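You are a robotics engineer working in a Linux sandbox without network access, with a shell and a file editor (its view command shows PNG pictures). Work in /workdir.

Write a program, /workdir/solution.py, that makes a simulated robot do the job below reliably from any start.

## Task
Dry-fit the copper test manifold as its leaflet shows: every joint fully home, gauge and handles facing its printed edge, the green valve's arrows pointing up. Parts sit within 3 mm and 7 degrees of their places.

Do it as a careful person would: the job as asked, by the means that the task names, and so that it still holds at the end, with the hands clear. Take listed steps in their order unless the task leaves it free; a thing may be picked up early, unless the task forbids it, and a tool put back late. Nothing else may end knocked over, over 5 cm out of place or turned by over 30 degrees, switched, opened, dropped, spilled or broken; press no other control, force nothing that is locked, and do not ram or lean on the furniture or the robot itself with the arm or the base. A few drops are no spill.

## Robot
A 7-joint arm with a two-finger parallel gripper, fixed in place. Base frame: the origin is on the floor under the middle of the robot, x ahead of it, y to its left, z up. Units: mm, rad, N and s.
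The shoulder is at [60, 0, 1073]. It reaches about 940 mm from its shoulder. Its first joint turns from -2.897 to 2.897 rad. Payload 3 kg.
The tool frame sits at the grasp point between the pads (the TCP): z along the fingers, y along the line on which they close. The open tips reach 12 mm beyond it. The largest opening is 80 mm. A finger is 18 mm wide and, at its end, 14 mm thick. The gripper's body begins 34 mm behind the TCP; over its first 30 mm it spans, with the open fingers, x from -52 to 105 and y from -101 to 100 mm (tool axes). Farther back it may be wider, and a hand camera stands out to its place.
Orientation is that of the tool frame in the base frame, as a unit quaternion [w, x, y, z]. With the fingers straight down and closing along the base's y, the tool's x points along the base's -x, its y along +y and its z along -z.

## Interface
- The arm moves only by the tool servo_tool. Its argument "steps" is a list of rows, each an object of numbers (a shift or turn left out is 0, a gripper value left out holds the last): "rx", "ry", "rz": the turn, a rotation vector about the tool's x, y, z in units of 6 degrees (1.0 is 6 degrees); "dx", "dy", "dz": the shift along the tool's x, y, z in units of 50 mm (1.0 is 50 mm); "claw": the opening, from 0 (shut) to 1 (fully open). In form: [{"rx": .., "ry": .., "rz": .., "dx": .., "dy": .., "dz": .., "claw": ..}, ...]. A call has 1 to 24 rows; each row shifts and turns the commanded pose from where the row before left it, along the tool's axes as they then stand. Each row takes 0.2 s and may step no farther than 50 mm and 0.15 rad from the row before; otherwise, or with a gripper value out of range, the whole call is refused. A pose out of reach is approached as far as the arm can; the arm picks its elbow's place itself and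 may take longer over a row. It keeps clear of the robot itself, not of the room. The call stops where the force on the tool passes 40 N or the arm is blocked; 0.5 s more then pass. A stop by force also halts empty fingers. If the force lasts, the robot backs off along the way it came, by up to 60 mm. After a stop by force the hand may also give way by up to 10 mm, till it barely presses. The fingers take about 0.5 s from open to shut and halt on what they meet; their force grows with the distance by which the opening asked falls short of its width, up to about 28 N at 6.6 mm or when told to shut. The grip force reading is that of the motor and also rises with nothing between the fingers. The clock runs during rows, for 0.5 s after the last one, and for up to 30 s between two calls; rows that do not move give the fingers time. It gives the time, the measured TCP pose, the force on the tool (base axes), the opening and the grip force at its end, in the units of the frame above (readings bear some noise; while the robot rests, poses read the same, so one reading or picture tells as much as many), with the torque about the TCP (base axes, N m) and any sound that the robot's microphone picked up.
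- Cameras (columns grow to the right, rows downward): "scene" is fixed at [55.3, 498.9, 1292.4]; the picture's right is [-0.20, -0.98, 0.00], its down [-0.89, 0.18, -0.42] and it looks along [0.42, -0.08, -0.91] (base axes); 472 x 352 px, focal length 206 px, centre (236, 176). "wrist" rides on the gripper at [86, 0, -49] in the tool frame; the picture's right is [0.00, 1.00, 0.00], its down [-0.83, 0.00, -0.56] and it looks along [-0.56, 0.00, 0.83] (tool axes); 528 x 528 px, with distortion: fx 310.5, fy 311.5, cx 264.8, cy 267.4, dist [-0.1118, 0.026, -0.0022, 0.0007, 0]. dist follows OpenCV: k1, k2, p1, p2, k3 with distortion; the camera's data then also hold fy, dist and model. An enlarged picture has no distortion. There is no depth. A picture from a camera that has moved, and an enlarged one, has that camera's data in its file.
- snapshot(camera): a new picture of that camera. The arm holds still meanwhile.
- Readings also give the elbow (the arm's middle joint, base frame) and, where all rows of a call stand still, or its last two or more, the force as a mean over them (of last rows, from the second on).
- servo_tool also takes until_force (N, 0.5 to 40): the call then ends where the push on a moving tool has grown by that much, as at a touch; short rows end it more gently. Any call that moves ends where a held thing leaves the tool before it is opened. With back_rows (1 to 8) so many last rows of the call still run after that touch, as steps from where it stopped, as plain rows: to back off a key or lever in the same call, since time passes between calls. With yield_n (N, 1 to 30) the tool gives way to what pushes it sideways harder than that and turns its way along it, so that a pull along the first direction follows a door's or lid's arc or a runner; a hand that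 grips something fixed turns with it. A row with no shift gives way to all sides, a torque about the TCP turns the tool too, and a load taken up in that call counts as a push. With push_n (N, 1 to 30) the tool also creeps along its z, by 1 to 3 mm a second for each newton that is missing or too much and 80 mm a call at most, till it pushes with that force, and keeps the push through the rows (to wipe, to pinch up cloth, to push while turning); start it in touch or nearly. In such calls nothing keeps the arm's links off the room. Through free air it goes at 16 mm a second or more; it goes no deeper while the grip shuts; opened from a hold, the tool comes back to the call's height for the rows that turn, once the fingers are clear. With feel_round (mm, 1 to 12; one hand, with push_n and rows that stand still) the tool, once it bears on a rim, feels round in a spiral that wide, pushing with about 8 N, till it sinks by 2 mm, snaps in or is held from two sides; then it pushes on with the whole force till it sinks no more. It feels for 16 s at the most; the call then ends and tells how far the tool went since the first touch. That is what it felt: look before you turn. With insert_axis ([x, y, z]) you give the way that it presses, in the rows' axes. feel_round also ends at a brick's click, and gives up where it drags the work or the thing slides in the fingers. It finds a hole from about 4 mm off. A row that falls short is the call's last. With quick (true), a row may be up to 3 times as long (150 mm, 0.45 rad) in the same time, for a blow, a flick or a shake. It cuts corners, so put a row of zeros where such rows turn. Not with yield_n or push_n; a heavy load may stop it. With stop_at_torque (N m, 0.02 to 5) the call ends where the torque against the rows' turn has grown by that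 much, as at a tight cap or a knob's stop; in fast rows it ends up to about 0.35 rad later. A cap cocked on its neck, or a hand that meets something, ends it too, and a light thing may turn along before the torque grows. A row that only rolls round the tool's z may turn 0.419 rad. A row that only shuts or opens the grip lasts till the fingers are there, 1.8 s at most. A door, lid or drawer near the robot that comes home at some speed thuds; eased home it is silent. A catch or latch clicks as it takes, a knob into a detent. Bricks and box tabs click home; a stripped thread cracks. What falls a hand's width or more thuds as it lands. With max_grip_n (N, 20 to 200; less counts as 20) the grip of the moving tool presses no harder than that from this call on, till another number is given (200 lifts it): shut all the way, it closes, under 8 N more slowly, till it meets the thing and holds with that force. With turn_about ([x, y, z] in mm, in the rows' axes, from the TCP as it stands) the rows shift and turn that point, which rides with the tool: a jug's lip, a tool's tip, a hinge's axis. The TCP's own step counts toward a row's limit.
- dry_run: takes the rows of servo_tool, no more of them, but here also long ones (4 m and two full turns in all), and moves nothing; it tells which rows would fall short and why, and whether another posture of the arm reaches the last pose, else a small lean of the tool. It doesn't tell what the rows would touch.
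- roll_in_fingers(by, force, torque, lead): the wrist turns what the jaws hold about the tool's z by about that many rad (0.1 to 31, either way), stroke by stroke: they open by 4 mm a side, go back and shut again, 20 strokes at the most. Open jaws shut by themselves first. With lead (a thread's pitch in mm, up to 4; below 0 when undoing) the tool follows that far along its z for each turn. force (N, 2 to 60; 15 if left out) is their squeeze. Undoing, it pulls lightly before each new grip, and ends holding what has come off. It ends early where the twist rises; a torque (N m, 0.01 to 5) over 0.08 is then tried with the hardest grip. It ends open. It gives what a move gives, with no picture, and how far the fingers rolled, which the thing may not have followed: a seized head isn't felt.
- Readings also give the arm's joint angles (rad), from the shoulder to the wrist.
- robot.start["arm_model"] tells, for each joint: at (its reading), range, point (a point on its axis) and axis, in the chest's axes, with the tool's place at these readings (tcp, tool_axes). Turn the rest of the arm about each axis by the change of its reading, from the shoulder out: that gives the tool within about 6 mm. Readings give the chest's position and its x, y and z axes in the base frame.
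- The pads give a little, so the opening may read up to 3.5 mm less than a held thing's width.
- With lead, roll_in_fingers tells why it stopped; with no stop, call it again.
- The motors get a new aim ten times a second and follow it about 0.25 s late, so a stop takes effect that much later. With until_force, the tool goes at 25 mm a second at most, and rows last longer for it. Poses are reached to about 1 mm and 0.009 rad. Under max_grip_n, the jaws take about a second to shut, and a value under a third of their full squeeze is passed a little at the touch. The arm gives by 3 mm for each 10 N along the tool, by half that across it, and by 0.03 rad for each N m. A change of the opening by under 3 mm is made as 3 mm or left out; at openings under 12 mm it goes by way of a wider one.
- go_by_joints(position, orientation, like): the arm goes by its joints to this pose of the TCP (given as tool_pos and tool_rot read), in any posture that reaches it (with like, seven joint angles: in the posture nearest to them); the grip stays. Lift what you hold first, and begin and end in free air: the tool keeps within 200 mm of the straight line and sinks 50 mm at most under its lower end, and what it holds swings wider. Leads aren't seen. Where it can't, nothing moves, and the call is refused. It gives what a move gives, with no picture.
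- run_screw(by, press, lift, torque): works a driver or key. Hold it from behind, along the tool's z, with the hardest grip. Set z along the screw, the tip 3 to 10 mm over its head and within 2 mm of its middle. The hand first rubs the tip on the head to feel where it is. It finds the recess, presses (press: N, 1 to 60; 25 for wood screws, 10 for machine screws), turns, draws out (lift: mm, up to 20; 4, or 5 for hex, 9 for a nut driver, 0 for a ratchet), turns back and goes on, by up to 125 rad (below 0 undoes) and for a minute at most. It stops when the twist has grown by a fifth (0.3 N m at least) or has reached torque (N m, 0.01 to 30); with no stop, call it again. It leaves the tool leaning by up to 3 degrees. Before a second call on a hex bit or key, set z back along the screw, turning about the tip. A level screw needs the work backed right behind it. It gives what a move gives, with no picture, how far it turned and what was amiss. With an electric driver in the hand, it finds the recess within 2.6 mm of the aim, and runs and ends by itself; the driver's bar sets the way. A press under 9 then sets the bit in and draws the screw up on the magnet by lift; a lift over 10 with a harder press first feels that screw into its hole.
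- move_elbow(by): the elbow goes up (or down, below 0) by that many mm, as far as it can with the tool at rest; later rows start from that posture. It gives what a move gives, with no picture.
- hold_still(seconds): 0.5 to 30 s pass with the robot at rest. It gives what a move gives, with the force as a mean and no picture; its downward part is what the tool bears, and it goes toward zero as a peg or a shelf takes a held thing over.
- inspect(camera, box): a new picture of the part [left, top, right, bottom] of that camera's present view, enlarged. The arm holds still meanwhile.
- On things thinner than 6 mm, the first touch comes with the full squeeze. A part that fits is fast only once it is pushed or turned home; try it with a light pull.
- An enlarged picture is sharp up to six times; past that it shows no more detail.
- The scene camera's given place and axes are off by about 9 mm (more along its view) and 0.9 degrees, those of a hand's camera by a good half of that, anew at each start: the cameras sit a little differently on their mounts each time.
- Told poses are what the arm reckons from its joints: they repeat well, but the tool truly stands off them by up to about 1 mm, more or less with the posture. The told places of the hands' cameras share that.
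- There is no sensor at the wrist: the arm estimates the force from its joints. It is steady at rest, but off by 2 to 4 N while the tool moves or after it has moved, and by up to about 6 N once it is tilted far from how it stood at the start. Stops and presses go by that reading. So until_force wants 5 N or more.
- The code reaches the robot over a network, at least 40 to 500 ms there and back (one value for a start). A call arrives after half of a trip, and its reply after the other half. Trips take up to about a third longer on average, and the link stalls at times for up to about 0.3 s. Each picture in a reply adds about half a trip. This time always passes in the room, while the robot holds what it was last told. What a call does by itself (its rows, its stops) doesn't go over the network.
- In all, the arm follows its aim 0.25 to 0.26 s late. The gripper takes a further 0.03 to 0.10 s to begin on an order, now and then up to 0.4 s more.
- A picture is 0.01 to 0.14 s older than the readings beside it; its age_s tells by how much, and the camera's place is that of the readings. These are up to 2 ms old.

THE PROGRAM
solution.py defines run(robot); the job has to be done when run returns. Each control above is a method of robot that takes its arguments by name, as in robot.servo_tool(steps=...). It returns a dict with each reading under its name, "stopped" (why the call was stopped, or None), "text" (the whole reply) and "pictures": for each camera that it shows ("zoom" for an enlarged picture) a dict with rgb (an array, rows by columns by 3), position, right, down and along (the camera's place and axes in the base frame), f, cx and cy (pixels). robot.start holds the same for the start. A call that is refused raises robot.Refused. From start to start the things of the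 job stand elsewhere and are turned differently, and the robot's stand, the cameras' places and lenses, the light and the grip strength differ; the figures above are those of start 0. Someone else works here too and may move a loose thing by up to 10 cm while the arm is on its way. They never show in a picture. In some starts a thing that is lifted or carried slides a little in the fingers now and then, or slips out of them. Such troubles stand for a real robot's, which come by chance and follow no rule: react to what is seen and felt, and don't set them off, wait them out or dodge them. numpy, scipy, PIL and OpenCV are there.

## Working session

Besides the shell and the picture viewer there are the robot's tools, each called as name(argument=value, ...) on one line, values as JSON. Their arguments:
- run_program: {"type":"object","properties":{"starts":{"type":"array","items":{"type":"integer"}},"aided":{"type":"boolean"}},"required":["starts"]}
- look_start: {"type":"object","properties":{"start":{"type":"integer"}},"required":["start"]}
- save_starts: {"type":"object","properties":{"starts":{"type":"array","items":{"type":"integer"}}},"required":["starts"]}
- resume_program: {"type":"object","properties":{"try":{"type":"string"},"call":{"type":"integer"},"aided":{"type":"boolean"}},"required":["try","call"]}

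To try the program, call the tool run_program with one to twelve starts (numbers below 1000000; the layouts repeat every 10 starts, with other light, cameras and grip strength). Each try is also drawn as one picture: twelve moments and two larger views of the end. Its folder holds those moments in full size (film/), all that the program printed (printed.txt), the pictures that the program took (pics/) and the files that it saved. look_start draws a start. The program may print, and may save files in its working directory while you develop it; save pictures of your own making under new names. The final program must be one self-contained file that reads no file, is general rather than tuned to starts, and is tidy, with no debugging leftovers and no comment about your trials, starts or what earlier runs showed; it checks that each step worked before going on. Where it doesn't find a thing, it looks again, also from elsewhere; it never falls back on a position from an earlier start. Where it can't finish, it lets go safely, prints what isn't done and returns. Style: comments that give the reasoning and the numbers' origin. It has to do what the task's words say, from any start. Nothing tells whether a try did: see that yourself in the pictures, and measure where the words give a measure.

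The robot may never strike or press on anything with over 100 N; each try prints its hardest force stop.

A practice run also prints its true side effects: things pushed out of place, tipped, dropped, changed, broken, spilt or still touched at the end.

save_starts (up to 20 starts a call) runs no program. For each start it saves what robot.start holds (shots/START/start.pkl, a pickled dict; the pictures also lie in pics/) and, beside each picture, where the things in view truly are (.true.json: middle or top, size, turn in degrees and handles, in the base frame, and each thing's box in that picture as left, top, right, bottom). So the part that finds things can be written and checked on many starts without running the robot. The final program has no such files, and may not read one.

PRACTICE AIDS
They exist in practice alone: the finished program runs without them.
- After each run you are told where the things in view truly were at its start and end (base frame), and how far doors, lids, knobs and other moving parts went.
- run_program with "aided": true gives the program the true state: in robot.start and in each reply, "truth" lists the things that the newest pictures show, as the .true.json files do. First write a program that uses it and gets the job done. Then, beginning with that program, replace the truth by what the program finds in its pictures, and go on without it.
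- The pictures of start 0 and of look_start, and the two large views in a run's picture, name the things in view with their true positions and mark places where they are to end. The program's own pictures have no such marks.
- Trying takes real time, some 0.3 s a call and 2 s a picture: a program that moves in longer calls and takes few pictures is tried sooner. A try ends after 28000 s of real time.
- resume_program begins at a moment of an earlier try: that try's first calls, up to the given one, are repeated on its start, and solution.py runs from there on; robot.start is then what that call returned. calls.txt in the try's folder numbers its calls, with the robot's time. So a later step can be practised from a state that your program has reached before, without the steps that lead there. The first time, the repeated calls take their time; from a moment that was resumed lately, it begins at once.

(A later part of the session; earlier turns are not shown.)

```bash
cd /workdir; cat src/i_job.py
```

```text
# ----------------------------------------------------------------------------- the job

HOVER = 13.0        # a part waits so far over its joint; the camera then still sees the rim below it
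ASIDE = 130.0       # a part put down keeps so far from the sockets, out of the hand's way there
CLEARLY = 0.55      # with so many of its edges met, it's known how a part sits in the hand


class Lost(Exception):
    """The job can't go on."""


class Job:
    def __init__(self, robot):
        self.arm = Arm(robot)
        self.planner, self.scene = self.arm.planner, None
        self.touched = False    # whether the hand has touched anything since the last inspection

    def things(self, *without):
        return self.scene.things(*without) if self.scene else []

    # ---- looking

    def tour(self, target, number, distances, pitches, radius=None, subject=None, lowest=0.0):
        """Pictures of a target from so many directions, as different as the arm can make them
        and, if there is a subject, with as little as possible in front of it."""
        arm, things = self.arm, self.things()
        poses, looks, costs = self.planner.viewpoints(arm.camera, target, distances, pitches, things, lowest)
        costs += 0.3 * RANDOM.random(len(costs))    # so that looking again isn't looking the same way
        if subject is not None:
            probes = apply(subject.pose, subject.kind.probes[:16])
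            near = [t for t in self.things(subject) if t.distance(target) < 200]
            for i, eye in enumerate(apply(poses, arm.camera.in_tool[None, :3, 3])[:, 0]):
                hidden = [t.kind.shape.hides(apply(inverse(t.pose), eye), apply(inverse(t.pose), probes), 3) for t in near]
                costs[i] += 2.5 * np.any(hidden, 0).mean()
        views = []
        while len(views) < number and np.isfinite(costs).any():
            swing = np.abs(arm.chain.roll(poses) - arm.chain.roll(arm.tool))
            best = np.argmin(costs + 0.12 * swing)
            try:
                arm.go(poses[best], things)
            except Mishap as mishap:
                log('view', mishap)  # dev
                costs[best] = np.inf
                continue
            views.append(arm.picture(None if radius is None else target, radius))
            costs += 3 * ramp(angle_between(looks, looks[best]), 1.1, 0)
        return views

    def overview(self, target, number):
        """Whole pictures from above everything on the bench."""
        return self.tour(target, number, (400, 460), (55, 68, 82), lowest=self.scene.bench + 295)

    def get_bearings(self):
        """Finds the manifold, calibrates the camera on it and surveys the bench."""
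        arm, shoulder = self.arm, self.arm.chain.shoulder
        arm.shift(Z * max(arm.ceiling - 30 - arm.tool[2, 3], 1))
        pads = []
        for opening, box in ((24, [165, 320, 365, 520]), (80, [90, 178, 440, 528])):
            arm.open(opening)
            pads.append(arm.camera.take(arm.robot.inspect(camera='wrist', box=box)['pictures']['zoom'], arm.opening))
        views, manifold = [], None
        for azimuths in ((60, 22, -16), (-55, 3, 41, 100), (-95, 140)):
            for azimuth in np.radians(azimuths):
                place = shoulder + rot(Z * azimuth) @ (430, 0, 10)
                arm.go(pose(downward(azimuth, -0.15), place), [])
                views.append(arm.picture())
            arm.camera.cast = arm.camera.cast + bench_tint(views)
            manifold = find_manifold(views)
            if manifold:
                break
        else:
            raise Lost('the manifold was not found')
        scene = self.scene = Scene(manifold)
        self.planner.bench = scene.bench
        for x in (400, 190, -30, -240, -440):
            views += self.overview(apply(manifold.pose, (x, -30, 30)), 3)
        arm.camera.cast = arm.camera.cast + bench_tint(views)
        scene.manifold = calibrate(arm.camera, manifold, views, pads)
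        self.planner.bench, arm.ceiling = scene.bench, scene.bench + 340
        scene.find_furniture(views)
        scene.review(views, apply(scene.manifold.pose, (-40, -40, 55)), (1100, 560, 100))
        scene.map_bench(views)
        report(self)  # dev

    def search_near(self, point):
        """Looks over the bench round a point for parts that have been moved or have fallen."""
        middle = np.append(point[:2], self.scene.bench + 30)
        found = self.scene.review(self.overview(middle, 4), middle + 40 * Z, (520, 520, 130))
        log('search_near', [(t.kind.name, self.scene.local(t.centre).round(), round(t.merit, 2)) for t in found])  # dev

    def search_all(self, kind):
        """Looks over the bench again, bit by bit and from closer by, till a part of this kind shows."""
        scene = self.scene
        scene.loose = scene.needed()
        for x, y in [(x, 20) for x in (-100, 130, -330, 350, -530)] + [(x, -170) for x in (-420, -140, 140, 400)] + [(560, 0)]:
            middle = apply(scene.manifold.pose, (x, y, 35))
            views = self.tour(middle, 4, (300, 380), (45, 65, 85))
            scene.review(views, middle + 70 * Z, (360, 420, 200))
            log('search_all', x, y, [(t.kind.name, self.scene.local(t.centre).round(), round(t.merit, 2)) for t in scene.loose])  # dev
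            if any(part.kind is kind for part in scene.needed()):
                return
        raise Lost(f'no {kind.name} can be found')

    def examine(self, part):
        """Looks closely at a part and its neighbours. Gives the part as it's found afresh, and
        the views; it may also turn out to be another kind, or to be gone."""
        scene, middle = self.scene, part.centre
        views = self.tour(middle, 2, (240, 320), (38, 52, 70), 70 + part.kind.shape.reach, part)
        scene.loose.remove(part)
        found = scene.review(views, middle, (150, 150, 70 + 2 * part.kind.shape.reach))
        log('examine', part.kind.name, scene.local(middle).round(), [(t.kind.name, scene.local(t.centre).round(), round(t.merit, 2), t.note, tr(t)) for t in found])  # dev
        same = [t for t in found if t.kind is part.kind and scene.credible(t)]
        if not same:
            self.search_near(middle)
            raise Mishap(f'the {part.kind.name} is not where it was seen')
        part = min(same, key=lambda t: np.linalg.norm(t.centre - middle))
        if part.kind is CHECK and arrow_vote(part, views, self.things(part)) < 0:
            part.pose = part.pose @ CHECK.flip(X)
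        return part, views

    # ---- choosing

    def slot_pose(self, slot):
        return self.scene.manifold.pose @ slot.pose

    def spots(self, part, things):
        """A few free places on the bench, near the part and out of the way, with a fee for each."""
        scene = self.scene
        places = scene.places[(scene.off_row(scene.places) > ASIDE) & (scene.local(scene.places)[:, 1] < 100)]
        free = np.minimum(gap(places + 18 * Z, things, 100), 100)
        radius = np.linalg.norm((places - self.arm.chain.shoulder)[:, :2], axis=1)
        fees = (100 - free) / 40 + np.linalg.norm(places - part.centre, axis=1) / 500 + np.abs(radius - 560) / 400
        # The hand has to lean to raise a lying part, and needs room for that.
        fees += 3 * ramp(gap(places, [t for t in scene.loose if t.lies and t in things], 220), 220, 120)
        fees[free < part.kind.shape.reach + 8] = np.inf
        chosen = []
        while len(chosen) < 5 and np.isfinite(fees).any():
            chosen.append((places[fees.argmin()], fees.min()))
            fees[np.linalg.norm(places - chosen[-1][0], axis=1) < 90] = np.inf
        return chosen

    def resting_places(self, part, things, rests, chance=0.0):
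        """The End at which the part rests on a free spot, turned like one of the rests."""
        spots, shape, poses, fees = self.spots(part, things), part.kind.shape, [], []
        for rest in rests:
            foot = np.append((rest @ shape.centre)[:2], (shape.skin(3) @ rest[2]).min())
            for turn in rot(np.outer(np.arange(16) * np.pi / 8, Z)):
                for place, fee in spots:
                    poses.append(pose(turn @ rest, place - turn @ foot))
                    fees.append(fee + chance * RANDOM.random())
        if not poses:
            raise Lost('there is no free spot on the bench')
        return End(np.array(poses), fees - np.min(fees), 0.5)

    def plan_move(self, part, slot=None):
        """The next Move for a part, or None, and whether it goes into the slot. It does if the part
        is of that kind and one grip serves both ends at ease; else the part is put where it can be
        gripped better, standing if it can be. Each such stop on the bench costs 2."""
        kind, things, plan, options = part.kind, self.things(part), self.planner.plan, [(np.inf, None, False)]
        hold = self.planner.take(part, things)
        if hold is None:
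            return None, False

        def least():
            return min(option[0] for option in options)

        here = End(alike(part), 0.0, 0.5, hold.skew)
        ends = [(self.resting_places(part, things, [kind.standing]), 2)]
        if slot and kind is slot.kind and not hold.skew:
            ends.insert(0, (End(self.slot_pose(slot) @ equivalents(kind, flips=kind is BEND), 0.0, 1.0), 0))
        for end, toll in ends:
            if least() > 4 and (move := plan(part, things, end, here)):
                options.append((move.cost + toll, move, toll == 0))
        # Else it's first laid where it can be raised from; that place is found from the far end.
        for rests in [kind.lying] + ([] if kind.spins else [[part.pose[:3, :3]]]):
            for end, toll in ends[::-1]:
                if least() > 6.5 and (later := plan(part, things, end, self.resting_places(part, things, rests))):
                    if move := plan(part, things, End(later.source @ equivalents(kind), 0.0, 0.5), here):
                        options.append((move.cost + 1 + (later.cost + toll) / 2 + 3, move, False))
        # As a last resort, any other place and face may do better than this one.
        for rests in (kind.lying, alike(part)[:1, :3, :3]):
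            if least() == np.inf and (move := plan(part, things, self.resting_places(part, things, rests, 2), here, 14)):
                options.append((move.cost, move, False))
        return min(options, key=lambda option: option[0])[1:]

    def access(self, part, things):
        """What it costs to take hold of a part; 5 stands for all that's worse."""
        move = self.planner.plan(part, things, limit=5)
        return move.cost if move else 5

    def choose(self, kind):
        """Of the loose parts of a kind, one that is easy to take and near the sockets."""
        def rank(part):
            return min(self.scene.off_row(part.centre) / 70, 3)

        parts = sorted((part for part in self.scene.needed() if part.kind is kind), key=rank)
        best, least = parts[0], np.inf
        for part in parts if len(parts) > 1 else []:
            if rank(part) < least and (cost := rank(part) + self.access(part, self.things(part))) < least:
                best, least = part, cost
        return best

    def in_the_way(self, chosen):
        """A part that lies where a slot is, or that the hand would no longer get at with ease once
        the slots before its own are filled."""
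        empty = [slot for slot in SLOTS if slot not in self.scene.fitted]
        for part in self.scene.needed():
            own = max((i for i, slot in enumerate(empty) if slot.kind is part.kind), default=len(empty))
            ghosts = [Thing(slot.kind, self.slot_pose(slot)) for slot in empty[:own]]
            away = gap(part.skin(6), ghosts, 220).min()
            # For a part far out, the arm stretches low over the bench.
            far = np.linalg.norm((part.centre - self.arm.chain.shoulder)[:2]) > 760
            if part is chosen or (away > (220 if part.lies else 120) and not far):
                continue
            later = self.access(part, self.things(part, chosen) + ghosts)
            if away < 4 or (later > 1.8 and later > self.access(part, self.things(part)) + 1):
                return part
            if later == 5 and part.lies and self.access(part, self.things(*self.scene.loose) + ghosts) == 5:
                return part

    def blocker(self, part, works):
        """The next part to take away so that something `works` among the things that are left, or
        None. All other parts are thought away, and put back one by one as long as it still works:
        first the fitted ones, from the bottom up."""
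        fitted = self.scene.fitted
        below = {fitted[slot]: [fitted.get(other) for other in slot.below] for slot in SLOTS if slot in fitted}
        gone = [*below, *(t for t in self.scene.needed() if t is not part)]
        if works(self.things(part, *gone)) is None:
            return None
        for thing in list(gone):
            rest = [t for t in gone if t is not thing]
            if not set(below.get(thing, ())) & set(gone) and works(self.things(part, *rest)) is not None:
                gone = rest
        tops = [t for t in gone[::-1] if not any(t in lower for lower in below.values())]
        return next((t for t in tops if self.planner.take(t, self.things(t))), None)

    def pushes(self, part):
        """Ways for the fingertips to push a lying part along its axis, a little off that, or across
        it, the best first: to where it can be gripped, or at least to a freer and nearer place."""
        fixed, remoteness, options = [self.scene.manifold, *self.scene.furniture], self.scene.remoteness, []
        turns = np.add.outer((0, np.pi), (0, 0.45, -0.45, np.pi / 2)) + heading(part.pose[:3, 2])
        for ahead in rot(np.outer(turns, Z))[..., 0]:
            for length in (25, 60, 110, 180):
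                moved, way = Thing(part.kind, shifted(part.pose, length * ahead)), (length + CLOSE) * ahead
                # It mustn't go toward the bench's rim.
                if (remoteness(moved.centre) > max(remoteness(part.centre) + 3, 10)
                        or self.planner.plan_push(part, way, fixed) is None):
                    break
                hold = self.planner.take(moved, fixed, 6)
                options.append((length / 150 + np.linalg.norm(moved.centre - self.arm.chain.shoulder) / 100
                                + (hold.cost if hold else 7) + RANDOM.random(), way))
        return [way for _, way in sorted(options, key=lambda option: option[0])]

    # ---- handling

    def grasp(self, move, views):
        """Closes the fingers on the part, after a last look from just before it."""
        arm, scene, part = self.arm, self.scene, move.part
        goal = skewed(move.source @ move.grip, move.skew)
        arm.go(goal @ pose(p=-STAND_OFF * Z), self.things(), then=goal)
        view = arm.picture(part.centre, part.kind.shape.reach + 15)
        seen = polish(Thing(part.kind, move.source), views + [view], self.things(part), FREE, (1.5, 0.7))
< truncated lines 265-283 >
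...width < 2.5:
            arm.open(max(opening, arm.loose_opening))
            self.withdraw()
            raise Mishap(f'the fingers did not close on the {part.kind.name} as planned')
        scene.forget(part)
        arm.held = Thing(part.kind, inverse(arm.tool) @ goal @ inverse(move.grip))
        arm.held.pose[1, 3] = inverse(move.grip)[1, 3]      # the pads have centred it

    def nudge(self, part, start, way):
        """Pushes a part out of a place where the fingers can't get round it."""
        arm, self.touched = self.arm, True
        log('nudge', part.kind.name, self.scene.manifold.pose[:3, :3].T @ way, self.planner.chain.polar(start))  # dev
        arm.go(start @ pose(p=-STAND_OFF * Z), self.things(), then=start)
        arm.shut()
        arm.settle(start @ pose(p=-32 * Z))
        if arm.land(start, 8, 5, early=3):
            arm.feel(line(arm.tool, shifted(start, way), 5), 9)
            part.pose = shifted(part.pose, (arm.tool - start)[:3, 3] - CLOSE * unit(way))
        self.withdraw()

    def withdraw(self):
        """Lets go, and backs off along the fingers."""
        arm = self.arm
        if arm.held:
            arm.open(arm.loose_opening)
        arm.glide(line(arm.tool, arm.tool @ pose(p=-STAND_OFF * Z), 12))
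        arm.open(80)

    def check_load(self, *more):
        """Measures how the part sits in the hand, in a picture that also shows these points."""
        arm = self.arm
        load = arm.load
        points = np.vstack([apply(load.pose, load.kind.probes), arm.tool[:3, 3], *more])
        view = arm.picture_of(points, 12)
        arm.held = in_hand(arm.held, view, self.things())
        log('   ', tr(arm.load))  # dev
        return view

    def carry(self, goal, height):
        """Carries the load to so high over a pose of the part."""
        grip = inverse(self.arm.held.pose)
        self.arm.go(shifted(goal, Z * height) @ grip, self.things(), then=goal @ grip)

    def put_down(self, goal):
        """Sets the load down on the bench, by touch."""
        arm = self.arm
        self.carry(goal, LIFT)
        self.check_load()
        tool = goal @ inverse(arm.held.pose)
        if self.planner.slack(tool[None], hand_points(arm.loose_opening), self.things())[0] < -1.5:
            # It has slid in the fingers, so it goes down as it hangs.
            tool = shifted(arm.tool, Z * (self.scene.bench - arm.load.skin(3)[:, 2].min()))
        arm.settle(shifted(tool, Z * (10 if arm.held.merit > CLEARLY else 30)))
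        arm.land(shifted(tool, -Z * 12), 5, 1.5, early=14.5)
        log('put', (arm.tool - tool)[:3, 3])  # dev
        self.scene.loose.append(arm.load)
        self.withdraw()

    def unload(self):
        """Gets the hand free after a mishap: the load goes down standing, or as it hangs, or else
        with the fingers straight down, where it may tip over as they open."""
        arm, things = self.arm, self.things()
        for rest in (arm.held.kind.standing, arm.load.pose[:3, :3], downward(0) @ arm.held.pose[:3, :3]):
            goals, fees, *_ = self.resting_places(arm.load, things, [rest])
            # The fingertips may reach a little lower than the part does.
            goals, fees = np.concatenate([goals, shifted(goals, 5 * Z)]), np.concatenate([fees, fees + 5])
            goal = self.planner.place(arm.held, arm.loose_opening, things, goals, fees)
            if goal is not None:
                return self.put_down(goal)
        raise Lost(f'the {arm.held.kind.name} cannot be put down')

    def joint_pose(self, slot, goal, view):
        """The goal moved onto the joint as the view shows it; a stack may lean a little."""
        if not slot.below:
            plate = polish(self.scene.manifold, [view], [self.arm.load], [1, 1, 1e-3, 1e-5, 1e-5, 1e-5], (1.5, 0.7),
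                           close_to=goal[:3, 3])
            return shifted(goal, (plate.pose - self.scene.manifold.pose)[:3, 3])
        mouths = []
        for below in slot.below:
            part = self.scene.fitted[below]
            seen = polish(part, [view], self.things(part) + [self.arm.load], [1.5, 1.5, 1e-3, 0.005, 0.005, 0.02], (2, 1, 0.5))
            mouths.append(apply(seen.pose, Z * (part.kind.height - JOINT / 2)))
            log('joint', (seen.centre - part.centre)[:2], seen.merit, self.scene.local(mouths[-1])[:2])  # dev
        turn = np.eye(3)
        if len(mouths) == 2:
            turn = rot(Z * wrap(heading(mouths[1] - mouths[0]) - heading(self.scene.manifold.pose[:3, 0])))
        return pose(turn @ goal[:3, :3], np.append(np.mean(mouths, 0)[:2], goal[2, 3]))

    def line_up(self, slot, nominal):
        """Holds the load just over its joint, by sight. Gives the pose in which it's home."""
        arm = self.arm
        for _ in range(5):
            view = self.check_load(apply(nominal, [(x, 0, 0) for x in slot.joints]))
            if arm.held.merit < CLEARLY:
                raise Mishap(f'the {slot.kind.name} cannot be made out in the fingers')
            goal = self.joint_pose(slot, nominal, view)
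            tool = goal @ inverse(arm.held.pose)
            if self.planner.slack(tool[None], hand_points(arm.loose_opening), self.things())[0] < -2.5:
                raise Mishap(f'the {slot.kind.name} has slid too far in the fingers')
            if angle_between(arm.load.pose[:3, 2], goal[:3, 2]) > 0.2:
                self.carry(nominal, LIFT)       # so wide a turn of the hand needs a planned way
                continue
            hover = shifted(tool, Z * (JOINT + HOVER))
            off = np.abs(hover - arm.tool)[:3].dot([30, 30, 30, 1]).max()
            arm.settle(hover)
            if off < 5:
                return goal
        raise Mishap(f'the {slot.kind.name} keeps moving in the fingers')

    def push_home(self, goal):
        """Lowers the load into its joint by touch. Gives how far it stays above the goal."""
        arm = self.arm

        def proud():
            return arm.load.pose[2, 3] - goal[2, 3]

        arm.feel(line(arm.tool, shifted(arm.tool, -Z * (proud() + 3)), 2), 7)
        log('touch', proud(), arm.now['force'])  # dev
        if proud() > JOINT - 6:
            arm.servo([{}, {}], push_n=12, feel_round=5, insert_axis=(-Z @ arm.tool[:3, :3]).tolist())
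            log('round', proud(), (arm.load.pose - goal)[:2, 3], arm.now['stopped'])  # dev
        if 0.8 < proud() < JOINT - 4:
            arm.feel(line(arm.tool, shifted(arm.tool, -Z * (proud() + 7)), 1), 16)
            log('push', proud(), arm.now['force'], (arm.load.pose - goal)[:2, 3])  # dev
        return proud()

    def insert(self, slot, nominal):
        """Carries the load over its joint, lines it up and pushes it home."""
        arm = self.arm
        self.carry(nominal, LIFT)
        for _ in range(3):
            goal = self.line_up(slot, nominal)
            arm.shift(-Z * (HOVER - 4))
            # Half way in, it's safe to let go; whether it's fully home is then seen from the side.
            # If it sinks past its place and meets nothing, it has missed the joint.
            if -2.3 < self.push_home(goal) < JOINT / 2:
                self.scene.fitted[slot] = Thing(slot.kind, goal)
                return self.withdraw()
            arm.shift(Z * max(goal[2, 3] + JOINT + HOVER - arm.load.pose[2, 3], 1))
        self.scene.sound -= set(slot.below)
        raise Mishap(f'{slot.name} would not go home')

    # ---- checking

    def measure(self, slot):
        """Looks at a fitted part from the side, where its height shows. Gives how far it stands
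        above its place, how far it's turned, and the views."""
        scene, part = self.scene, self.scene.fitted[slot]
        views = self.tour(part.centre, 2, (230, 320), (25, 40), part.kind.shape.reach + 25, part)
        seen = on_joint(part, views, self.things(part))
        _, right = scene.shows(seen, views, instead_of=part)
        fault = inverse(self.slot_pose(slot)) @ seen.pose
        turn = 0.0 if part.kind.spins or part.kind is BEND else heading(fault[:3, 0])
        log('verify', slot.name, fault[:3, 3], np.degrees(fault[:2, 2]), np.degrees(turn), seen.merit, right, tr(seen), tr(Thing(seen.kind, self.slot_pose(slot))))  # dev
        if seen.merit < 0.4 or right < 0.4:
            scene.forget(part)
            self.search_near(part.centre)
            raise Mishap(f'{slot.name} is not in its joint')
        scene.fitted[slot] = seen
        if part.kind is CHECK and arrow_vote(seen, views, self.things(seen)) < 0:
            scene.forget(seen)
            scene.loose.append(seen)
            raise Mishap("the check valve's arrows point down")
        return fault[2, 3], turn, views

    def reseat(self, slot, move, high, turn, views):
        """Takes hold of a fitted part where it is, turns it back and pushes it down."""
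        arm, part = self.arm, move.part
        self.grasp(move, views)
        try:
            axis = pose(p=part.centre * Z + part.pose[:3, 3] * (X + Y))
            turns = pose(rot(np.outer(np.linspace(0, -turn, int(abs(turn) / 0.03) + 2), Z)))
            path = axis @ turns @ inverse(axis) @ arm.tool
            free = np.logical_and.accumulate(self.planner.slack(path, hand_points(arm.loose_opening), self.things()) > -1)
            if free.sum() > 1:
                arm.feel(path[free], 12)
            arm.feel(line(arm.tool, shifted(arm.tool, -Z * (high + 7)), 1), 20 if high > 1 else 7)
        finally:
            self.scene.fitted[slot] = arm.load
            self.withdraw()

    def make_sure(self, slot):
        """Checks a fitted part, and puts it right if the hand can."""
        for attempt in range(3):
            high, turn, views = self.measure(slot)
            part, fault = self.scene.fitted[slot], max(high / 3, abs(turn) / np.radians(7))
            # The fault is a share of what the task allows; half of that is worth a correction.
            if fault < 0.5 or attempt == 2 or not (move := self.planner.plan(part, self.things(part))):
                break
            self.reseat(slot, move, high, turn, views)
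        if fault > 0.9:
            raise Mishap(f'{slot.name} stays out of place')
        self.scene.sound.add(slot)

    # ---- the steps

    def handle(self, move, views, slot=None):
        """Picks a part up and puts it into a slot, or else on the bench."""
        log('move', bool(slot), move.cost, move.width, move.skew, inverse(move.grip)[:3, 3].round(), 'lean', [round(np.degrees(angle_between((T @ move.grip)[:3, 2], -Z))) for T in (move.source, move.goal)])  # dev
        self.grasp(move, views)
        self.arm.shift(Z * LIFT)
        if slot:
            self.insert(slot, move.goal)
        else:
            self.put_down(move.goal)

    def set_aside(self, part):
        """Takes a part out of the way, also one that is already fitted."""
        scene = self.scene
        slot = next((slot for slot, thing in scene.fitted.items() if thing is part), None)
        log('aside', part.kind.name, slot and slot.name)  # dev
        if slot:
            *_, views = self.measure(slot)
            part = scene.fitted[slot]
            scene.sound -= set(slot.below)
        else:
            part, views = self.examine(part)
        move, _ = self.plan_move(part)
        if move is None:
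            raise Mishap(f'the hand cannot get at the {part.kind.name}')
        self.handle(move, views)

    def free(self, part):
        """One step toward getting at a part: another is taken away, or else it's pushed."""
        other = self.blocker(part, lambda things: self.planner.take(part, things, 6))
        for way in [] if other else self.pushes(part)[:6]:
            if (start := self.planner.plan_push(part, way, self.things(part))) is not None:
                return self.nudge(part, start, way)
            if other := self.blocker(part, lambda things: self.planner.plan_push(part, way, things)):
                break
        if other is None:
            raise Mishap(f'the hand cannot get at the {part.kind.name}')
        self.set_aside(other)

    def advance(self, slot):
        """One move of one part toward filling the slot."""
        if not any(part.kind is slot.kind for part in self.scene.needed()):
            self.search_all(slot.kind)
        part = self.choose(slot.kind)
        part, views = self.examine(self.in_the_way(part) or part)
        move, direct = self.plan_move(part, slot)
        if move:
            self.handle(move, views, slot if direct else None)
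        else:
            self.free(part)

    def step(self, slot):
        """One step toward having a slot filled and checked; what goes wrong is left to the next."""
        arm = self.arm
        try:
            if arm.held:
                self.unload()
            elif slot in self.scene.fitted:
                self.make_sure(slot)
            else:
                self.advance(slot)
        except Dropped as mishap:
            log('MISHAP', mishap)  # dev
            where = arm.load.centre
            arm.open(80)
            self.search_near(where)
        except Mishap as mishap:
            log('MISHAP', mishap)  # dev

    def build(self):
        """Always works at the first slot that isn't filled and checked. Later work may turn a handle
        or lift a joint, so it ends with an inspection in which nothing has to be touched. The top
        parts' heights tell of all the joints below them."""
        telling = {s for s in SLOTS if not s.kind.spins or all(s not in other.below for other in SLOTS)}
        steps = Counter()
        while True:
            self.touched = False
            while slot := next((slot for slot in SLOTS if slot not in self.scene.sound), None):
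                log('=====', slot.name, self.arm.now['t'])  # dev
                steps[slot] += 1
                if steps[slot] > 25:
                    raise Lost(f'{slot.name} could not be fitted')
                self.step(slot)
            if not self.touched:
                return
            log('===== inspection', self.arm.now['t'])  # dev
            self.scene.sound -= telling

    def stand_clear(self):
        """Leaves the hand empty, high over the bench."""
        arm = self.arm
        if arm.held:
            try:
                self.unload()
            except (Mishap, Lost):
                # Straight down, till something bears the load.
                arm.feel(line(arm.tool, shifted(arm.tool, Z * (self.scene.bench - arm.tool[2, 3])), 2), 6)
                self.withdraw()
        arm.rise(self.things())


def run(robot):
    job = Job(robot)
    for step in (lambda: (job.get_bearings(), job.build()), job.stand_clear):
        try:
            step()
        except (Mishap, Lost) as trouble:
            print(f'Stopped, since {trouble}.')
    undone = [slot.name for slot in SLOTS if not job.scene or slot not in job.scene.sound]
    print('Not done: ' + ', '.join(undone) + '.' if undone else 'The manifold is dry-fitted and checked.')
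    finish(job)  # dev
```

```bash
cd /workdir; cat src/g_plan.py
```

```text
# ----------------------------------------------------------------------------- planning

PALM_SHAPE = Shape(PALM)
PALM_POINTS = PALM_SHAPE.skin(11)
FINGER_POINTS = Shape(fingers(2)).skin(4.5)
PLAY = 13.0         # how much wider than a part the fingers open to go round it
LIFT = 46.0         # a part goes straight up and down by so much, out of a cup or onto a joint
CLOSE = 5.0         # a push begins so far from the part
STAND_OFF = 70.0    # from so far back along the fingers, the hand camera looks straight at a part


def hand_points(opening):
    """Points on the fingers at one opening or several."""
    return FINGER_POINTS + np.multiply.outer(np.asarray(opening) / 2 - 1, np.sign(FINGER_POINTS[:, 1:2]) * Y)


def opening_for(width, skew):
    """How far the fingers (18 mm wide) open for a part that lies askew between them."""
    return np.minimum(width / np.cos(skew) + 18 * np.tan(abs(skew)) + PLAY, 80)


def skewed(T, skew):
    return pose(rot(Z * skew) @ T[..., :3, :3], T[..., :3, 3])


class Grips:
    """All ways to hold one kind of part: tool poses in its frame, with widths and costs."""

    def __init__(self, kind):
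        columns = zip(*(self.on_site(kind, site) for site in kind.sites))
        self.poses, self.widths, self.costs = (np.concatenate(column) for column in columns)
        self.levers = kind.heft * np.cross(apply(inverse(self.poses), kind.balance[None])[:, 0], Y)

    @staticmethod
    def on_site(kind, site):
        length, axis = np.linalg.norm(site.b - site.a), unit(site.b - site.a)
        if site.across is None:
            closings = rot(np.outer(np.arange(1 if kind.spins else 16) * np.pi / 8, axis)) @ frame_along(axis)[:, 0]
        else:
            closings = [site.across, -site.across]
        stops = site.a + np.outer(np.linspace(-3, length + 3, int(min(length, 60) / 4.5) + 3), axis)
        poses, costs = [], []
        for y in closings:
            for z in rot(np.outer(np.arange(32) * np.pi / 16, y)) @ frame_along(y)[:, 0]:
                # Only a part that may have to be turned over is ever held from below.
                if z[2] > 0.2 and kind is not CHECK:
                    continue
                # Stopping short of the middle lets the tips clear the bench beside a lying part.
                aside = z - (z @ axis) * axis
                for short in (0, 3, 5.6, 8.2) if np.linalg.norm(aside) > 0.5 else (0,):
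                    poses.append(pose(np.column_stack([np.cross(y, z), y, z]), stops - short * unit(aside)))
                    costs.append(np.full(len(stops), site.cost + 0.04 * short))
        poses, costs = np.concatenate(poses), np.concatenate(costs)

        # The pads span x from -8.3 to 8.3 and z from -5.6 to 10.1; their outer millimetre doesn't count.
        spine = apply(inverse(poses), np.linspace(site.a, site.b, int(length) + 1))
        touch = ((np.abs(spine[..., 0]) < 7.4) & (np.abs(spine[..., 2] - 2.25) < 6.9)).sum(1)
        poses, costs = poses[touch >= 6], (costs + 1.2 * ramp(touch, 14, 0))[touch >= 6]

        # Neither the closing fingers nor the palm may meet any other bit of the part.
        skin, free = kind.shape.skin(3), []
        for chunk in np.array_split(inverse(poses), len(poses) // 400 + 1):
            points = apply(chunk, skin)
            x, y, z = np.abs(points[..., 0]), np.abs(points[..., 1]), points[..., 2]
            outer = (site.width + PLAY) / 2 + np.where(z < -8, 29, 17)
            swept = (x < np.where(z < -8, 12.5, 10.5)) & (z < 13.5) & (y > site.width / 2 + 0.5) & (y < outer)
            swept[z < -28] |= PALM_SHAPE.gap(points[z < -28].T) < 4
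            free.append(~swept.any(1))
        free = np.concatenate(free)
        return poses[free], np.full(free.sum(), float(site.width)), costs[free]


grips_of = lru_cache(None)(Grips)


def equivalents(kind, flips=True):
    """The turns that leave a part as it was."""
    spins = pose(rot(np.outer(np.arange(24 if kind.spins else 1) * np.pi / 12, Z)))
    return np.concatenate([spins @ flip for flip in kind.same[:2 if flips else 1]])


def alike(part):
    """All poses that a part may be said to have; if it spins, they include those that lie level."""
    roll = heading(part.pose[2]) if part.kind.spins else 0.0
    return part.pose @ pose(rot(Z * roll)) @ equivalents(part.kind)


# The poses in which a move may find or leave a part, a fee for each, and how much the hand's lean
# counts there. A lying part may also be taken askew: the closing pads turn it square to themselves.
End = namedtuple('End', 'poses fees weight skew', defaults=[0.0])

# A way to take a part to a goal. `grip` is the tool's pose in the part's frame; `source` and
# `goal` are the part's poses as it's taken and as it's put.
Move = namedtuple('Move', 'part grip width skew source goal cost')


class Planner:
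    """Chooses grips, viewpoints and ways that keep the arm clear of what the scene holds."""

    def __init__(self, chain):
        self.chain, self.bench = chain, -np.inf
        self.refused = []       # tool poses that the arm turned out not to reach

    def slack(self, poses, points, things):
        """The room (mm) to spare at each tool pose, for the palm and for these points on the
        fingers and their load. The palm's points are coarser and it swings more, so it needs more."""
        tips, palm = apply(poses, points), apply(poses, PALM_POINTS)
        return np.min([np.minimum(gap(tips, things) - 1, tips[..., 2] - self.bench).min(1),
                       0.7 * (np.minimum(gap(palm, things, 30) - 3, palm[..., 2] - self.bench).min(1) - 4)], 0)

    def link_slack(self, postures, things):
        """The room to spare between the wrist and forearm, taken as balls of 62 mm, and the things
        or the robot's own column."""
        _, points, axes = self.chain.forward(postures)
        wrist, fore = points[:, 5], unit(points[:, 3] - points[:, 5])
        balls = np.stack([wrist, wrist + 65 * axes[:, 5], wrist - 65 * axes[:, 5], points[:, 6] - 120 * axes[:, 6]]
                         + [wrist + along * fore for along in (80, 160, 240)], 1)
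        room = np.minimum(gap(balls, things, 80), balls[..., 2] - self.bench)
        column = np.clip(balls, self.chain.shoulder - 1e3 * Z, self.chain.shoulder + 80 * Z)
        return np.minimum(room.min(1) - 62, np.linalg.norm(balls - column, axis=2)[:, :4].min(1) - 215)

    def reach_costs(self, poses, things):
        """Little where the arm reaches a pose at ease, infinite where it can't."""
        postures, ease = (values[:, 0] for values in self.chain.postures(poses))
        fine = (ease > -0.25) & (self.link_slack(postures, things) > 6)
        for T in self.refused:
            fine &= np.abs(poses - T)[:, :3].dot([150, 150, 150, 1]).max(1) > 50
        return np.where(fine, 6 * (0.5 - ease) ** 2, np.inf)

    def visit_costs(self, poses, openings, things):
        """The cost of bringing the open hand to each pose along its fingers, if it can also rise
        from there with a load and back out."""
        costs = np.zeros(len(poses))
        for back, up, weight in ((0, 0, 1.5), (1, 0, 0.5), (0, 1, 0), (1 / 3, 0, 0), (2 / 3, 0, 0), (0, 0.5, 0), (1, 1, 0)):
            live = np.flatnonzero(np.isfinite(costs))
            if len(live):
                moved = shifted(poses[live] @ pose(p=-back * STAND_OFF * Z), up * LIFT * Z)
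                slack = self.slack(moved, hand_points(openings[live]), things)
                costs[live] += np.where(slack > 4.5 * back + up, weight * np.exp(-np.abs(slack) / 3.5), np.inf)
        live = np.flatnonzero(np.isfinite(costs))
        if len(live):
            both = np.concatenate([poses[live], poses[live] @ pose(p=-STAND_OFF * Z)])
            costs[live] += self.reach_costs(both, things).reshape(2, -1).max(0)
        return costs

    def lean_costs(self, grips, places, weight):
        """For each grip and place of the part, a cost for the hand's lean, and for the lever by
        which the part's weight swivels it between the pads (the wheel valve creeps at 15 mm).
        It's infinite if the hand would lie flat, reach into the bench or be too far out."""
        up = np.einsum('pj,gjk->gpk', places[:, 2], grips.poses)
        room = self.chain.most_room(*(np.einsum('pij,gj->gpi', places[:, :3], grips.poses[..., k]) for k in (3, 2)))
        corners = np.vstack([box.corners for box in PALM[:4]])
        lowest = np.min([up[..., :3] @ corner for corner in corners], 0) - 4
        lowest = np.minimum(lowest, 12 * up[..., 2] - 9 * np.abs(up[..., 0])) + up[..., 3]
        lean = np.arccos(np.clip(-up[..., 2], -1, 1))
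        moment = np.einsum('gpk,gk->gp', up[..., :3], grips.levers)
        costs = weight * ((lean / 0.8) ** 2 + (moment / 14) ** 2) + ramp(room, 0.5, 0) ** 2
        return np.where((lean < 1.65) & (lowest > self.bench) & (room > 0.08), costs, np.inf)

    def plan(self, part, things, goal=None, source=None, limit=9.0):
        """The cheapest Move that takes the part from where it is (or from another End) to the goal,
        or None; without a goal, the cheapest way to take hold of it. Each grip's costs at both
        ends begin as lower bounds. The most promising are worked out in full, till a finished
        grip is near enough to the best bound; the longer that takes, the less it asks."""
        grips = grips_of(part.kind)
        ends = [source or End(alike(part), 0.0, 0.5)] + ([goal] if goal else [])
        costs = [self.lean_costs(grips, end.poses, end.weight) + end.fees for end in ends]
        if ends[0].skew:
            costs[0][grips.widths >= 50] = np.inf       # taken by its ends, it would jam instead
        known = [np.isinf(cost) for cost in costs]

        def totals(costs):
            return grips.costs + sum(cost.min(1) for cost in costs)

        for enough in np.arange(0.2, 6, 0.1):
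            sure = [np.where(done, cost, np.inf) for cost, done in zip(costs, known)]
            best, least = totals(sure).argmin(), totals(sure).min()
            if least < min(totals(costs).min() + enough, limit):
                places = [end.poses[cost[best].argmin()] for end, cost in zip(ends, sure)]
                return Move(part, grips.poses[best], grips.widths[best], ends[0].skew, places[0], places[-1], least)
            if totals(costs).min() >= limit:
                return None
            for end, cost, done in zip(ends, costs, known):
                # What each grip would cost with each place, if its other end is at its best. A
                # little chance spreads the work over different grips.
                hope = np.where(done, np.inf, cost + (totals(costs) - np.minimum(cost.min(1), 1e3))[:, None]).ravel()
                order = np.flatnonzero(hope < min(least, limit))
                order = order[np.argsort(hope[order] + enough * RANDOM.random(len(order)))[:120]]
                g, p = np.unravel_index(order, cost.shape)
                cost[g, p] += self.visit_costs(skewed(end.poses[p] @ grips.poses[g], end.skew),
                                               opening_for(grips.widths[g], end.skew), things + [part] if end.skew else things)
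                done[g, p] = True
        return None

    def take(self, part, things, limit=9.0):
        """A good way to take hold of a part, askew if need be, or None."""
        best = None
        for skew in (0, 0.35, -0.35, 0.7, -0.7):
            source = End(alike(part), 3 * abs(skew), 0.5, skew)
            best = self.plan(part, things, source=source, limit=best.cost if best else limit) or best
            if best and best.cost < 4:
                break
        return best

    def place(self, held, opening, things, goals, fees):
        """The goal that is cheapest for a part already in the hand, or None."""
        tools = goals @ inverse(held.pose)
        costs = fees + angle_between(tools[:, :3, 2], -Z) ** 2
        costs += self.visit_costs(tools, np.full(len(tools), opening), things)
        return goals[costs.argmin()] if np.isfinite(costs.min()) else None

    def plan_push(self, part, way, things):
        """The tool pose from which the shut fingertips, going along `way`, push the part through
        about its balance point; None if the hand or the part has no room for that."""
        ahead, middle, skin = unit(way), apply(part.pose, part.kind.balance), part.skin(3)
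        # It may slide along an edge at a slight angle.
        lengths = np.arange(0, np.linalg.norm(way), 10)
        room = gap(skin + lengths[:, None, None] * ahead, things).min(1)
        if (room < min(room[0], 0) - 1.5 - lengths / 7).any():
            return None
        axes = np.array([ahead, np.cross(Z, ahead), Z])
        skin = (skin - middle) @ axes.T
        lane = skin[np.abs(skin[:, 1]) < 16]
        leans = RANDOM.normal(0, 0.3, (500, 3)) * (X + Y)
        poses, costs = [], []
        for lean, R in zip(leans, rot(leans) @ any_heading(500) @ downward(0)):
            tips = hand_points(0) @ (axes @ R).T
            rise = skin[:, 2].min() + RANDOM.uniform(2.5, 0.4 * np.ptp(lane[:, 2])) - tips[:, 2].min()
            tips = tips[tips[:, 2] + rise < lane[:, 2].max() + 3]
            front, aside = tips[tips[:, 0] > tips[:, 0].max() - 3], RANDOM.uniform(-11, 11)
            place = lane[:, 0].min() - CLOSE - front[:, 0].max(), aside - front[:, 1].mean(), rise
            poses.append(pose(R, middle + place @ axes))
            costs.append(lean @ lean + abs(aside) / 8 + 4 / (np.ptp(front[:, 1]) + 4))
        poses, costs = np.array(poses), np.array(costs)
        for share in np.linspace(0, 1, len(lengths) // 3 + 2):
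            live = np.flatnonzero(np.isfinite(costs))
            visits = self.visit_costs(shifted(poses[live], share * way), np.zeros(len(live)), things if share else things + [part])
            costs[live] += visits / 3
        return poses[costs.argmin()] if np.isfinite(costs.min()) else None

    def viewpoints(self, camera, target, distances, pitches, things, lowest=0.0):
        """Tool poses from which the camera looks at the target, the directions of those looks,
        and their costs."""
        radial = heading(target - self.chain.shoulder)
        tilt = np.arcsin(camera.in_tool[2, 2])      # how far it looks down when the fingers do
        poses, costs = [], []
        for turn in np.arange(12) * np.pi / 6:
            for pitch in np.radians(pitches):
                R = downward(radial + turn, tilt - pitch)
                for k, distance in enumerate(distances):
                    eye = target - distance * R @ camera.in_tool[:3, 2]
                    poses.append(pose(R, eye - R @ camera.in_tool[:3, 3]))
                    costs.append(0.4 * k)
        poses, costs = np.array(poses), np.array(costs)
        fine = (self.slack(poses, hand_points(80), things) > 18) & (poses[:, 2, 3] > lowest)
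        poses, costs = poses[fine], costs[fine]
        if len(poses):
            costs = costs + self.reach_costs(poses, things)
        poses, costs = poses[np.isfinite(costs)], costs[np.isfinite(costs)]
        return poses, poses[:, :3, :3] @ camera.in_tool[:3, 2], costs

    def climb(self, T, height, points, things):
        """Clear legs from a pose up to a height, or None. A hand that leans in under something
        has to back out first."""
        need, back = min(self.slack(T[None], points, things)[0] - 2, 0), -STAND_OFF * T[:3, 2]
        for way in (0 * back, back, back * (X + Y), 2 * back):
            legs = [line(T, shifted(T, way)), line(shifted(T, way), self.raised(shifted(T, way), height))]
            if all(self.slack(leg, points, things).min() > need for leg in legs):
                return legs

    def passable(self, path, points, things, margin):
        """Whether a path leaves the margin to spare; at its ends there may be less, if that soon grows."""
        slack, steps = self.slack(path, points, things), np.arange(len(path))
        need = np.minimum(max(slack[0], 4) - 1.5 + steps, max(slack[-1], 4) - 1.5 + steps[::-1])
        return (slack > np.minimum(need, margin)).all()

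    def ways(self, start, goal, points, things, ceiling):
        """Ways from start to goal that are clear for the hand and its load, the lowest first: up,
        across and down, each leg as a list of poses. Tight ways come last."""
        direct = self.chain.arc(start, goal)
        for margin in (12, 6):
            if len(direct) < 3 or self.passable(direct, points, things, margin):
                yield [direct]
            for height in np.arange(min(start[2, 3], goal[2, 3], ceiling - 30) + 25, ceiling + 25, 28):
                up, down = (self.climb(T, height, points, things) for T in (start, goal))
                if up and down:
                    across = self.chain.arc(up[-1][-1], down[-1][-1])
                    if self.passable(across, points, things, margin):
                        yield up + [across] + backward(down)

    def routes(self, posture, start, goal, onward, points, things, ceiling):
        """Of the lowest few ways, those that the arm can follow from a posture, and on to the pose
        `onward`; each with the posture in which it ends."""
        for _, legs in zip(range(6), self.ways(start, goal, points, things, ceiling)):
            postures = self.chain.follow(posture, np.concatenate(legs + [line(goal, onward)]))
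            if postures is not None:
                room, slack = self.chain.room(postures), self.link_slack(postures, things)
                if room.min() > min(0.05, room[0] - 0.01) and slack.min() > min(0, slack[0] - 3):
                    yield legs, postures[-1]

    def raised(self, T, height):
        """The pose lifted to a height; at the edge of the arm's reach it's also drawn inward."""
        out = (T[:3, 3] - self.chain.shoulder) * [1, 1, 0]
        lift = max(height - T[2, 3], 0)
        inward = np.clip(np.linalg.norm(out) - 700, 0, 0.6 * max(lift - 80, 0))
        return shifted(T, lift * Z - inward * unit(out))

    def way_up(self, posture, T, points, things, ceiling):
        """A route from a pose to one high over the bench, and its last posture, or None. It ends
        upright if it can; a hand that still leans hangs lower, so it goes higher."""
        azimuth, radius, _, u, v, roll = self.chain.polar(T)
        easy = np.clip(roll, 0.6 - self.chain.high[6], -0.6 - self.chain.low[6])
        for keep, farthest, turn in ((0, 640, easy), (0.5, 560, roll), (1, 480, roll), (0, 520, easy / 2), (1.4, 480, roll)):
            height = ceiling + 80 * min(keep * np.hypot(u, v), 1)
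            top = self.chain.cartesian(np.array([[azimuth, np.clip(radius, 420, farthest), height, keep * u, keep * v, turn]]))[0]
            for route in self.routes(posture, T, top, top, points, things, ceiling):
                return route
```

```bash
cd /workdir; sed -n 262,286p src/i_job.py; cat dev/w.py; cat dev/cover.py
```

```text
        arm.go(goal @ pose(p=-STAND_OFF * Z), self.things(), then=goal)
        view = arm.picture(part.centre, part.kind.shape.reach + 15)
        seen = polish(Thing(part.kind, move.source), views + [view], self.things(part), FREE, (1.5, 0.7))
        in_sight, right = scene.shows(part, [view])
        alone = polish(seen, [view], self.things(part), FREE / 10, (0.7,))
        log('pick', (seen.centre - part.centre), seen.merit, alone.merit, in_sight, right, tr(seen))  # dev
        # A pipe that is seen end on shows little of its colour, but fine edges.
        if in_sight > 0.3 and alone.merit < (0.35 if right > 0.4 else 0.65):
            raise Mishap(f'the {part.kind.name} has been moved')
        goal, opening = skewed(seen.pose @ move.grip, move.skew), opening_for(move.width, move.skew)
        # The bench's height is known better than the part's, and the fingertips stay above it.
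        goal = shifted(goal, Z * max(scene.bench + 0.7 - apply(goal, hand_points(opening))[:, 2].min(), 0))
        self.touched = True
        arm.open(opening)
        arm.settle(goal @ pose(p=-32 * Z))
        if not arm.land(goal, 8, 5, early=3):
            self.withdraw()
            raise Mishap(f'the fingers met something on the way to the {part.kind.name}')
        arm.shut()
        log('grip', arm.opening, move.width, (inverse(goal) @ arm.tool)[:3, 3])  # dev
        # The pads give, so the opening reads up to 3.5 mm less; a hexagon may be held by its flats.
        if not -5.5 < arm.opening - move.width < 2.5:
            arm.open(max(opening, arm.loose_opening))
            self.withdraw()
            raise Mishap(f'the fingers did not close on the {part.kind.name} as planned')
import sys; sys.path.insert(0,'/workdir/dev')
from dlib import *
def mk(name,n):
    r=Run(name); sc=r.scene(n); st=dict(r.start,pictures=pickle.load(open('/workdir/shots/10/start.pkl','rb'))['pictures'])
    class R: start=st
    job=Job(R); job.scene=sc; job.planner.bench=sc.bench
    return r,job
if __name__=='__main__':
  r,job=mk('014_start25',471); sc=job.scene; pl=job.planner
  part=[t for t in sc.loose if t.kind is SHORT and t.merit>.5][-1]
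  Mi=inverse(sc.manifold.pose)
  print(sc.local(part.centre),(Mi@part.pose)[:3,2],[(t.kind.name,(Mi@t.pose)[:3,3].round(),np.degrees(heading((Mi@t.pose)[:3,0]))) for t in sc.furniture],sc.local(pl.chain.shoulder))
  things=job.things(part); axis=heading(part.pose[:3,2])
  for ahead in rot(np.outer(axis+np.arange(4)*np.pi/2,Z))[...,0]:
    print('dir',Mi[:3,:3]@ahead)
    for L in (20,40,70,100,140,190):
        moved=Thing(part.kind,shifted(part.pose,L*ahead))
        s=pl.plan_push(part,(L+5)*ahead,things)
        print('   ',L,sc.local(moved.centre).round(),gap(moved.skin(4),things).min().round(1),np.linalg.norm((sc.places-moved.centre)[:,:2],axis=1).min().round(),job.access(moved,things),None if s is None else pl.chain.polar(s))
# kinematic mock: random placements of one part, with the assembly built up to its slot
import sys; sys.path.insert(0,'/workdir/dev')
import dlib
from dlib import *
cv2.setNumThreads(1)
dlib.log=lambda *a:None; dlib.trace=lambda *a:None; dlib.polish=lambda thing,*a,**k:Thing(thing.kind,thing.pose,1.0); Scene.shows=lambda *a,**k:(0,0)
class Mock:
    class Refused(Exception): pass
    def __init__(s,start): s.start=start; s.ch=Chain(start); s.q=np.array(start['joint angles']); s.T=s.ch.forward(s.q[None])[0][0]; s.w=80.; s.width=0; s.n=0
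    def reply(s,text=''):
        x,y,z,w=Rotation.from_matrix(s.T[:3,:3]).as_quat(); s.n+=1
        return {'tool_pos':s.T[:3,3].copy(),'tool_rot':[w,x,y,z],'grip_width':s.w,'joint angles':s.q,'stopped':None,'text':text,'force':[0,0,0],'t':0}
    def servo_tool(s,steps,**k):
        for r in steps:
            if 'claw' in r: s.w=max(r['claw']*80,s.width*(r['claw']==0))
            T=s.T@pose(rot(np.radians(6)*np.array([r.get(a,0) for a in('rx','ry','rz')])),50*np.array([r.get(a,0) for a in('dx','dy','dz')]))
            q=s.ch.follow(s.q,[T,T])
            if q is None: return s.reply('out of reach')
            s.q,s.T=q[-1],T
        return s.reply()
    def go_by_joints(s,position,orientation,like):
        w,x,y,z=orientation; s.T=pose(Rotation.from_quat([x,y,z,w]).as_matrix(),position); s.q=np.array(like); return s.reply()
class MJ(Job):
    def examine(s,part):
        s.tour(part.centre,2,(240,320),(38,52,70),70,part); return part,[]
    def measure(s,slot): return 0,0,[]
    def check_load(s,*a): pass
    def handle(s,mv,views,slot=None):
        s.story.append(('F' if slot else 'a')+mv.part.kind.name[:4]+f'{mv.cost:.1f}/{mv.width:.0f}/'+(f's{mv.skew}/' if mv.skew else '')+'-'.join(str(round(np.degrees(angle_between((T @ mv.grip)[:3, 2], -Z)))) for T in (mv.source, mv.goal)))
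        s.rb.width=mv.width; Job.handle(s,mv,views,slot)
    def nudge(s,part,start,way):
        s.rb.width=0; c=part.centre; Job.nudge(s,part,start,way); s.story.append('N'+str((s.scene.local(part.centre)-s.scene.local(c)).round()[:2]))
    def insert(s,slot,nominal):
        s.carry(nominal,LIFT); s.arm.settle(nominal@inverse(s.arm.held.pose)); s.scene.fitted[slot]=Thing(slot.kind,nominal); s.withdraw()
    def put_down(s,goal):
        s.carry(goal,LIFT); s.arm.settle(goal@inverse(s.arm.held.pose)); s.scene.loose.append(s.arm.load); s.withdraw()
def rest_for(kind,mode,rng):
    if mode=='stand': return kind.standing
    if mode=='upside': return rot(X*np.pi)
    if kind is WHEEL: return [rot(X*0.17)@rot(Y*np.pi/2),rot(X*np.pi/2)][int(rng.random()<0.2)]
    if kind is COCK: return [rot(X*-0.25)@rot(Y*np.pi/2),rot(X*np.pi/2)][int(rng.random()<0.2)]
    if kind is GAUGE: return rot(X*np.pi/2*rng.choice([-1,1]))
    if kind is TAIL: return rot(X*np.radians(84))
    if kind is SILENCER: return rot(X*np.radians(99))
    return rot(X*np.pi/2)
def setup(seed,kind,mode):
    rng=np.random.default_rng(seed); s=10+seed%10
    rb=Mock(pickle.load(open(f'/workdir/shots/{s}/start.pkl','rb'))); job=MJ(rb); job.rb=rb; arm=job.arm; arm.picture=lambda *a:None
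    Mp,f,l,pl=pickle.load(open(f'/workdir/dev/scene{s}.pkl','rb')); sc=job.scene=Scene(Thing(MANIFOLD,Mp))
    x,y=np.meshgrid(np.arange(-600,421,10),np.arange(-215,260,10)); sc.places=apply(Mp,np.dstack([x,y,0*x]).reshape(-1,3))
    sc.furniture=[Thing(KINDS[n],T) for n,T in f]; job.planner.bench=sc.bench; arm.ceiling=sc.bench+340
    slots=[x for x in SLOTS if x.kind is kind]; slot=slots[rng.integers(len(slots))]
    R=rot(Z*rng.uniform(-np.pi,np.pi))@rest_for(kind,mode,rng)@rot(Z*0.13*kind.spins)
    leaf=[t for t in sc.furniture if t.kind is LEAFLET][0]
    while True:
        p=apply(Mp,(rng.uniform(-260,260),rng.uniform(-130,130),0) if mode=='near' else (rng.uniform(-470,460),rng.uniform(-245,130),0)); T=pose(R,p-R@kind.shape.centre)
        T[2,3]+=sc.bench-apply(T,kind.shape.skin(3))[:,2].min(); part=Thing(kind,T)
        if gap(part.skin(3),sc.things()).min()>1.5 and apply(inverse(leaf.pose),p)[1]<0: break
    if mode=='near' and kind in (SHORT,MEDIUM,LONG,CHECK):   # it rolls, and swings along what it meets
        side=rng.choice([-1,1])
        for _ in range(int(rng.uniform(0,100))):
            d=side*unit(np.cross(Z,part.pose[:3,2])); C=pose(p=part.centre)
            for turn in (0,1,-1):
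                q=Thing(kind,shifted(C@pose(rot(Z*turn*2.2/kind.height))@inverse(C)@part.pose,d))
                if gap(q.skin(3),sc.things()).min()>0.2: part=q; break
    sc.loose=[part]; arm.now=rb.reply(); arm.shift(Z*60)
    job.story=[sc.local(part.centre).round()[:2].astype(int).tolist(),round(np.degrees(heading((inverse(Mp)@part.pose)[:3,2])))%180]
    for x in SLOTS[:SLOTS.index(slot)]:
        if mode!='near' and len(sc.fitted)==0 and job.in_the_way(None) is part:
            job.story.append('early'); job.set_aside(part)
        sc.fitted[x]=Thing(x.kind,Mp@x.pose); sc.sound.add(x)
    return job,slot
def trial(seed,kind,mode):
    try: job,slot=setup(seed,kind,mode)
    except Mishap as e: return False,['early !'+str(e)]
    sc=job.scene; fails=0
    for k in range(60):
        s=next(s for s in SLOTS if s not in sc.fitted)
        try:
            if job.arm.held: job.unload()
            else: job.advance(s)
        except (Mishap,Lost) as e:
            job.story.append('!'+str(e)[:22]); fails+=1+('cannot' in str(e))
            if fails>3: break
        if slot in sc.fitted: job.stand_clear(); return True,job.story
    return False,job.story
if __name__=='__main__':
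    n0,n1=map(int,sys.argv[1:3])
    for spec in sys.argv[3:]:
        name,mode=spec.split(':'); kind=[k for k in PARTS if name in k.name][0]; t=time.time(); ok=0; moves=0
        for seed in range(n0,n1):
            good,story=trial(seed,kind,mode); ok+=good; m=sum(isinstance(x,str) and x[0] in 'Fa' for x in story); moves+=m
            if not good or m>2 or any(isinstance(x,str) and x[0] in '!N' for x in story): print('  ',seed,good,*story[:12],len(story),flush=True)
        print(spec,ok,'of',n1-n0,'moves',moves,round(time.time()-t),'s',flush=True)
```

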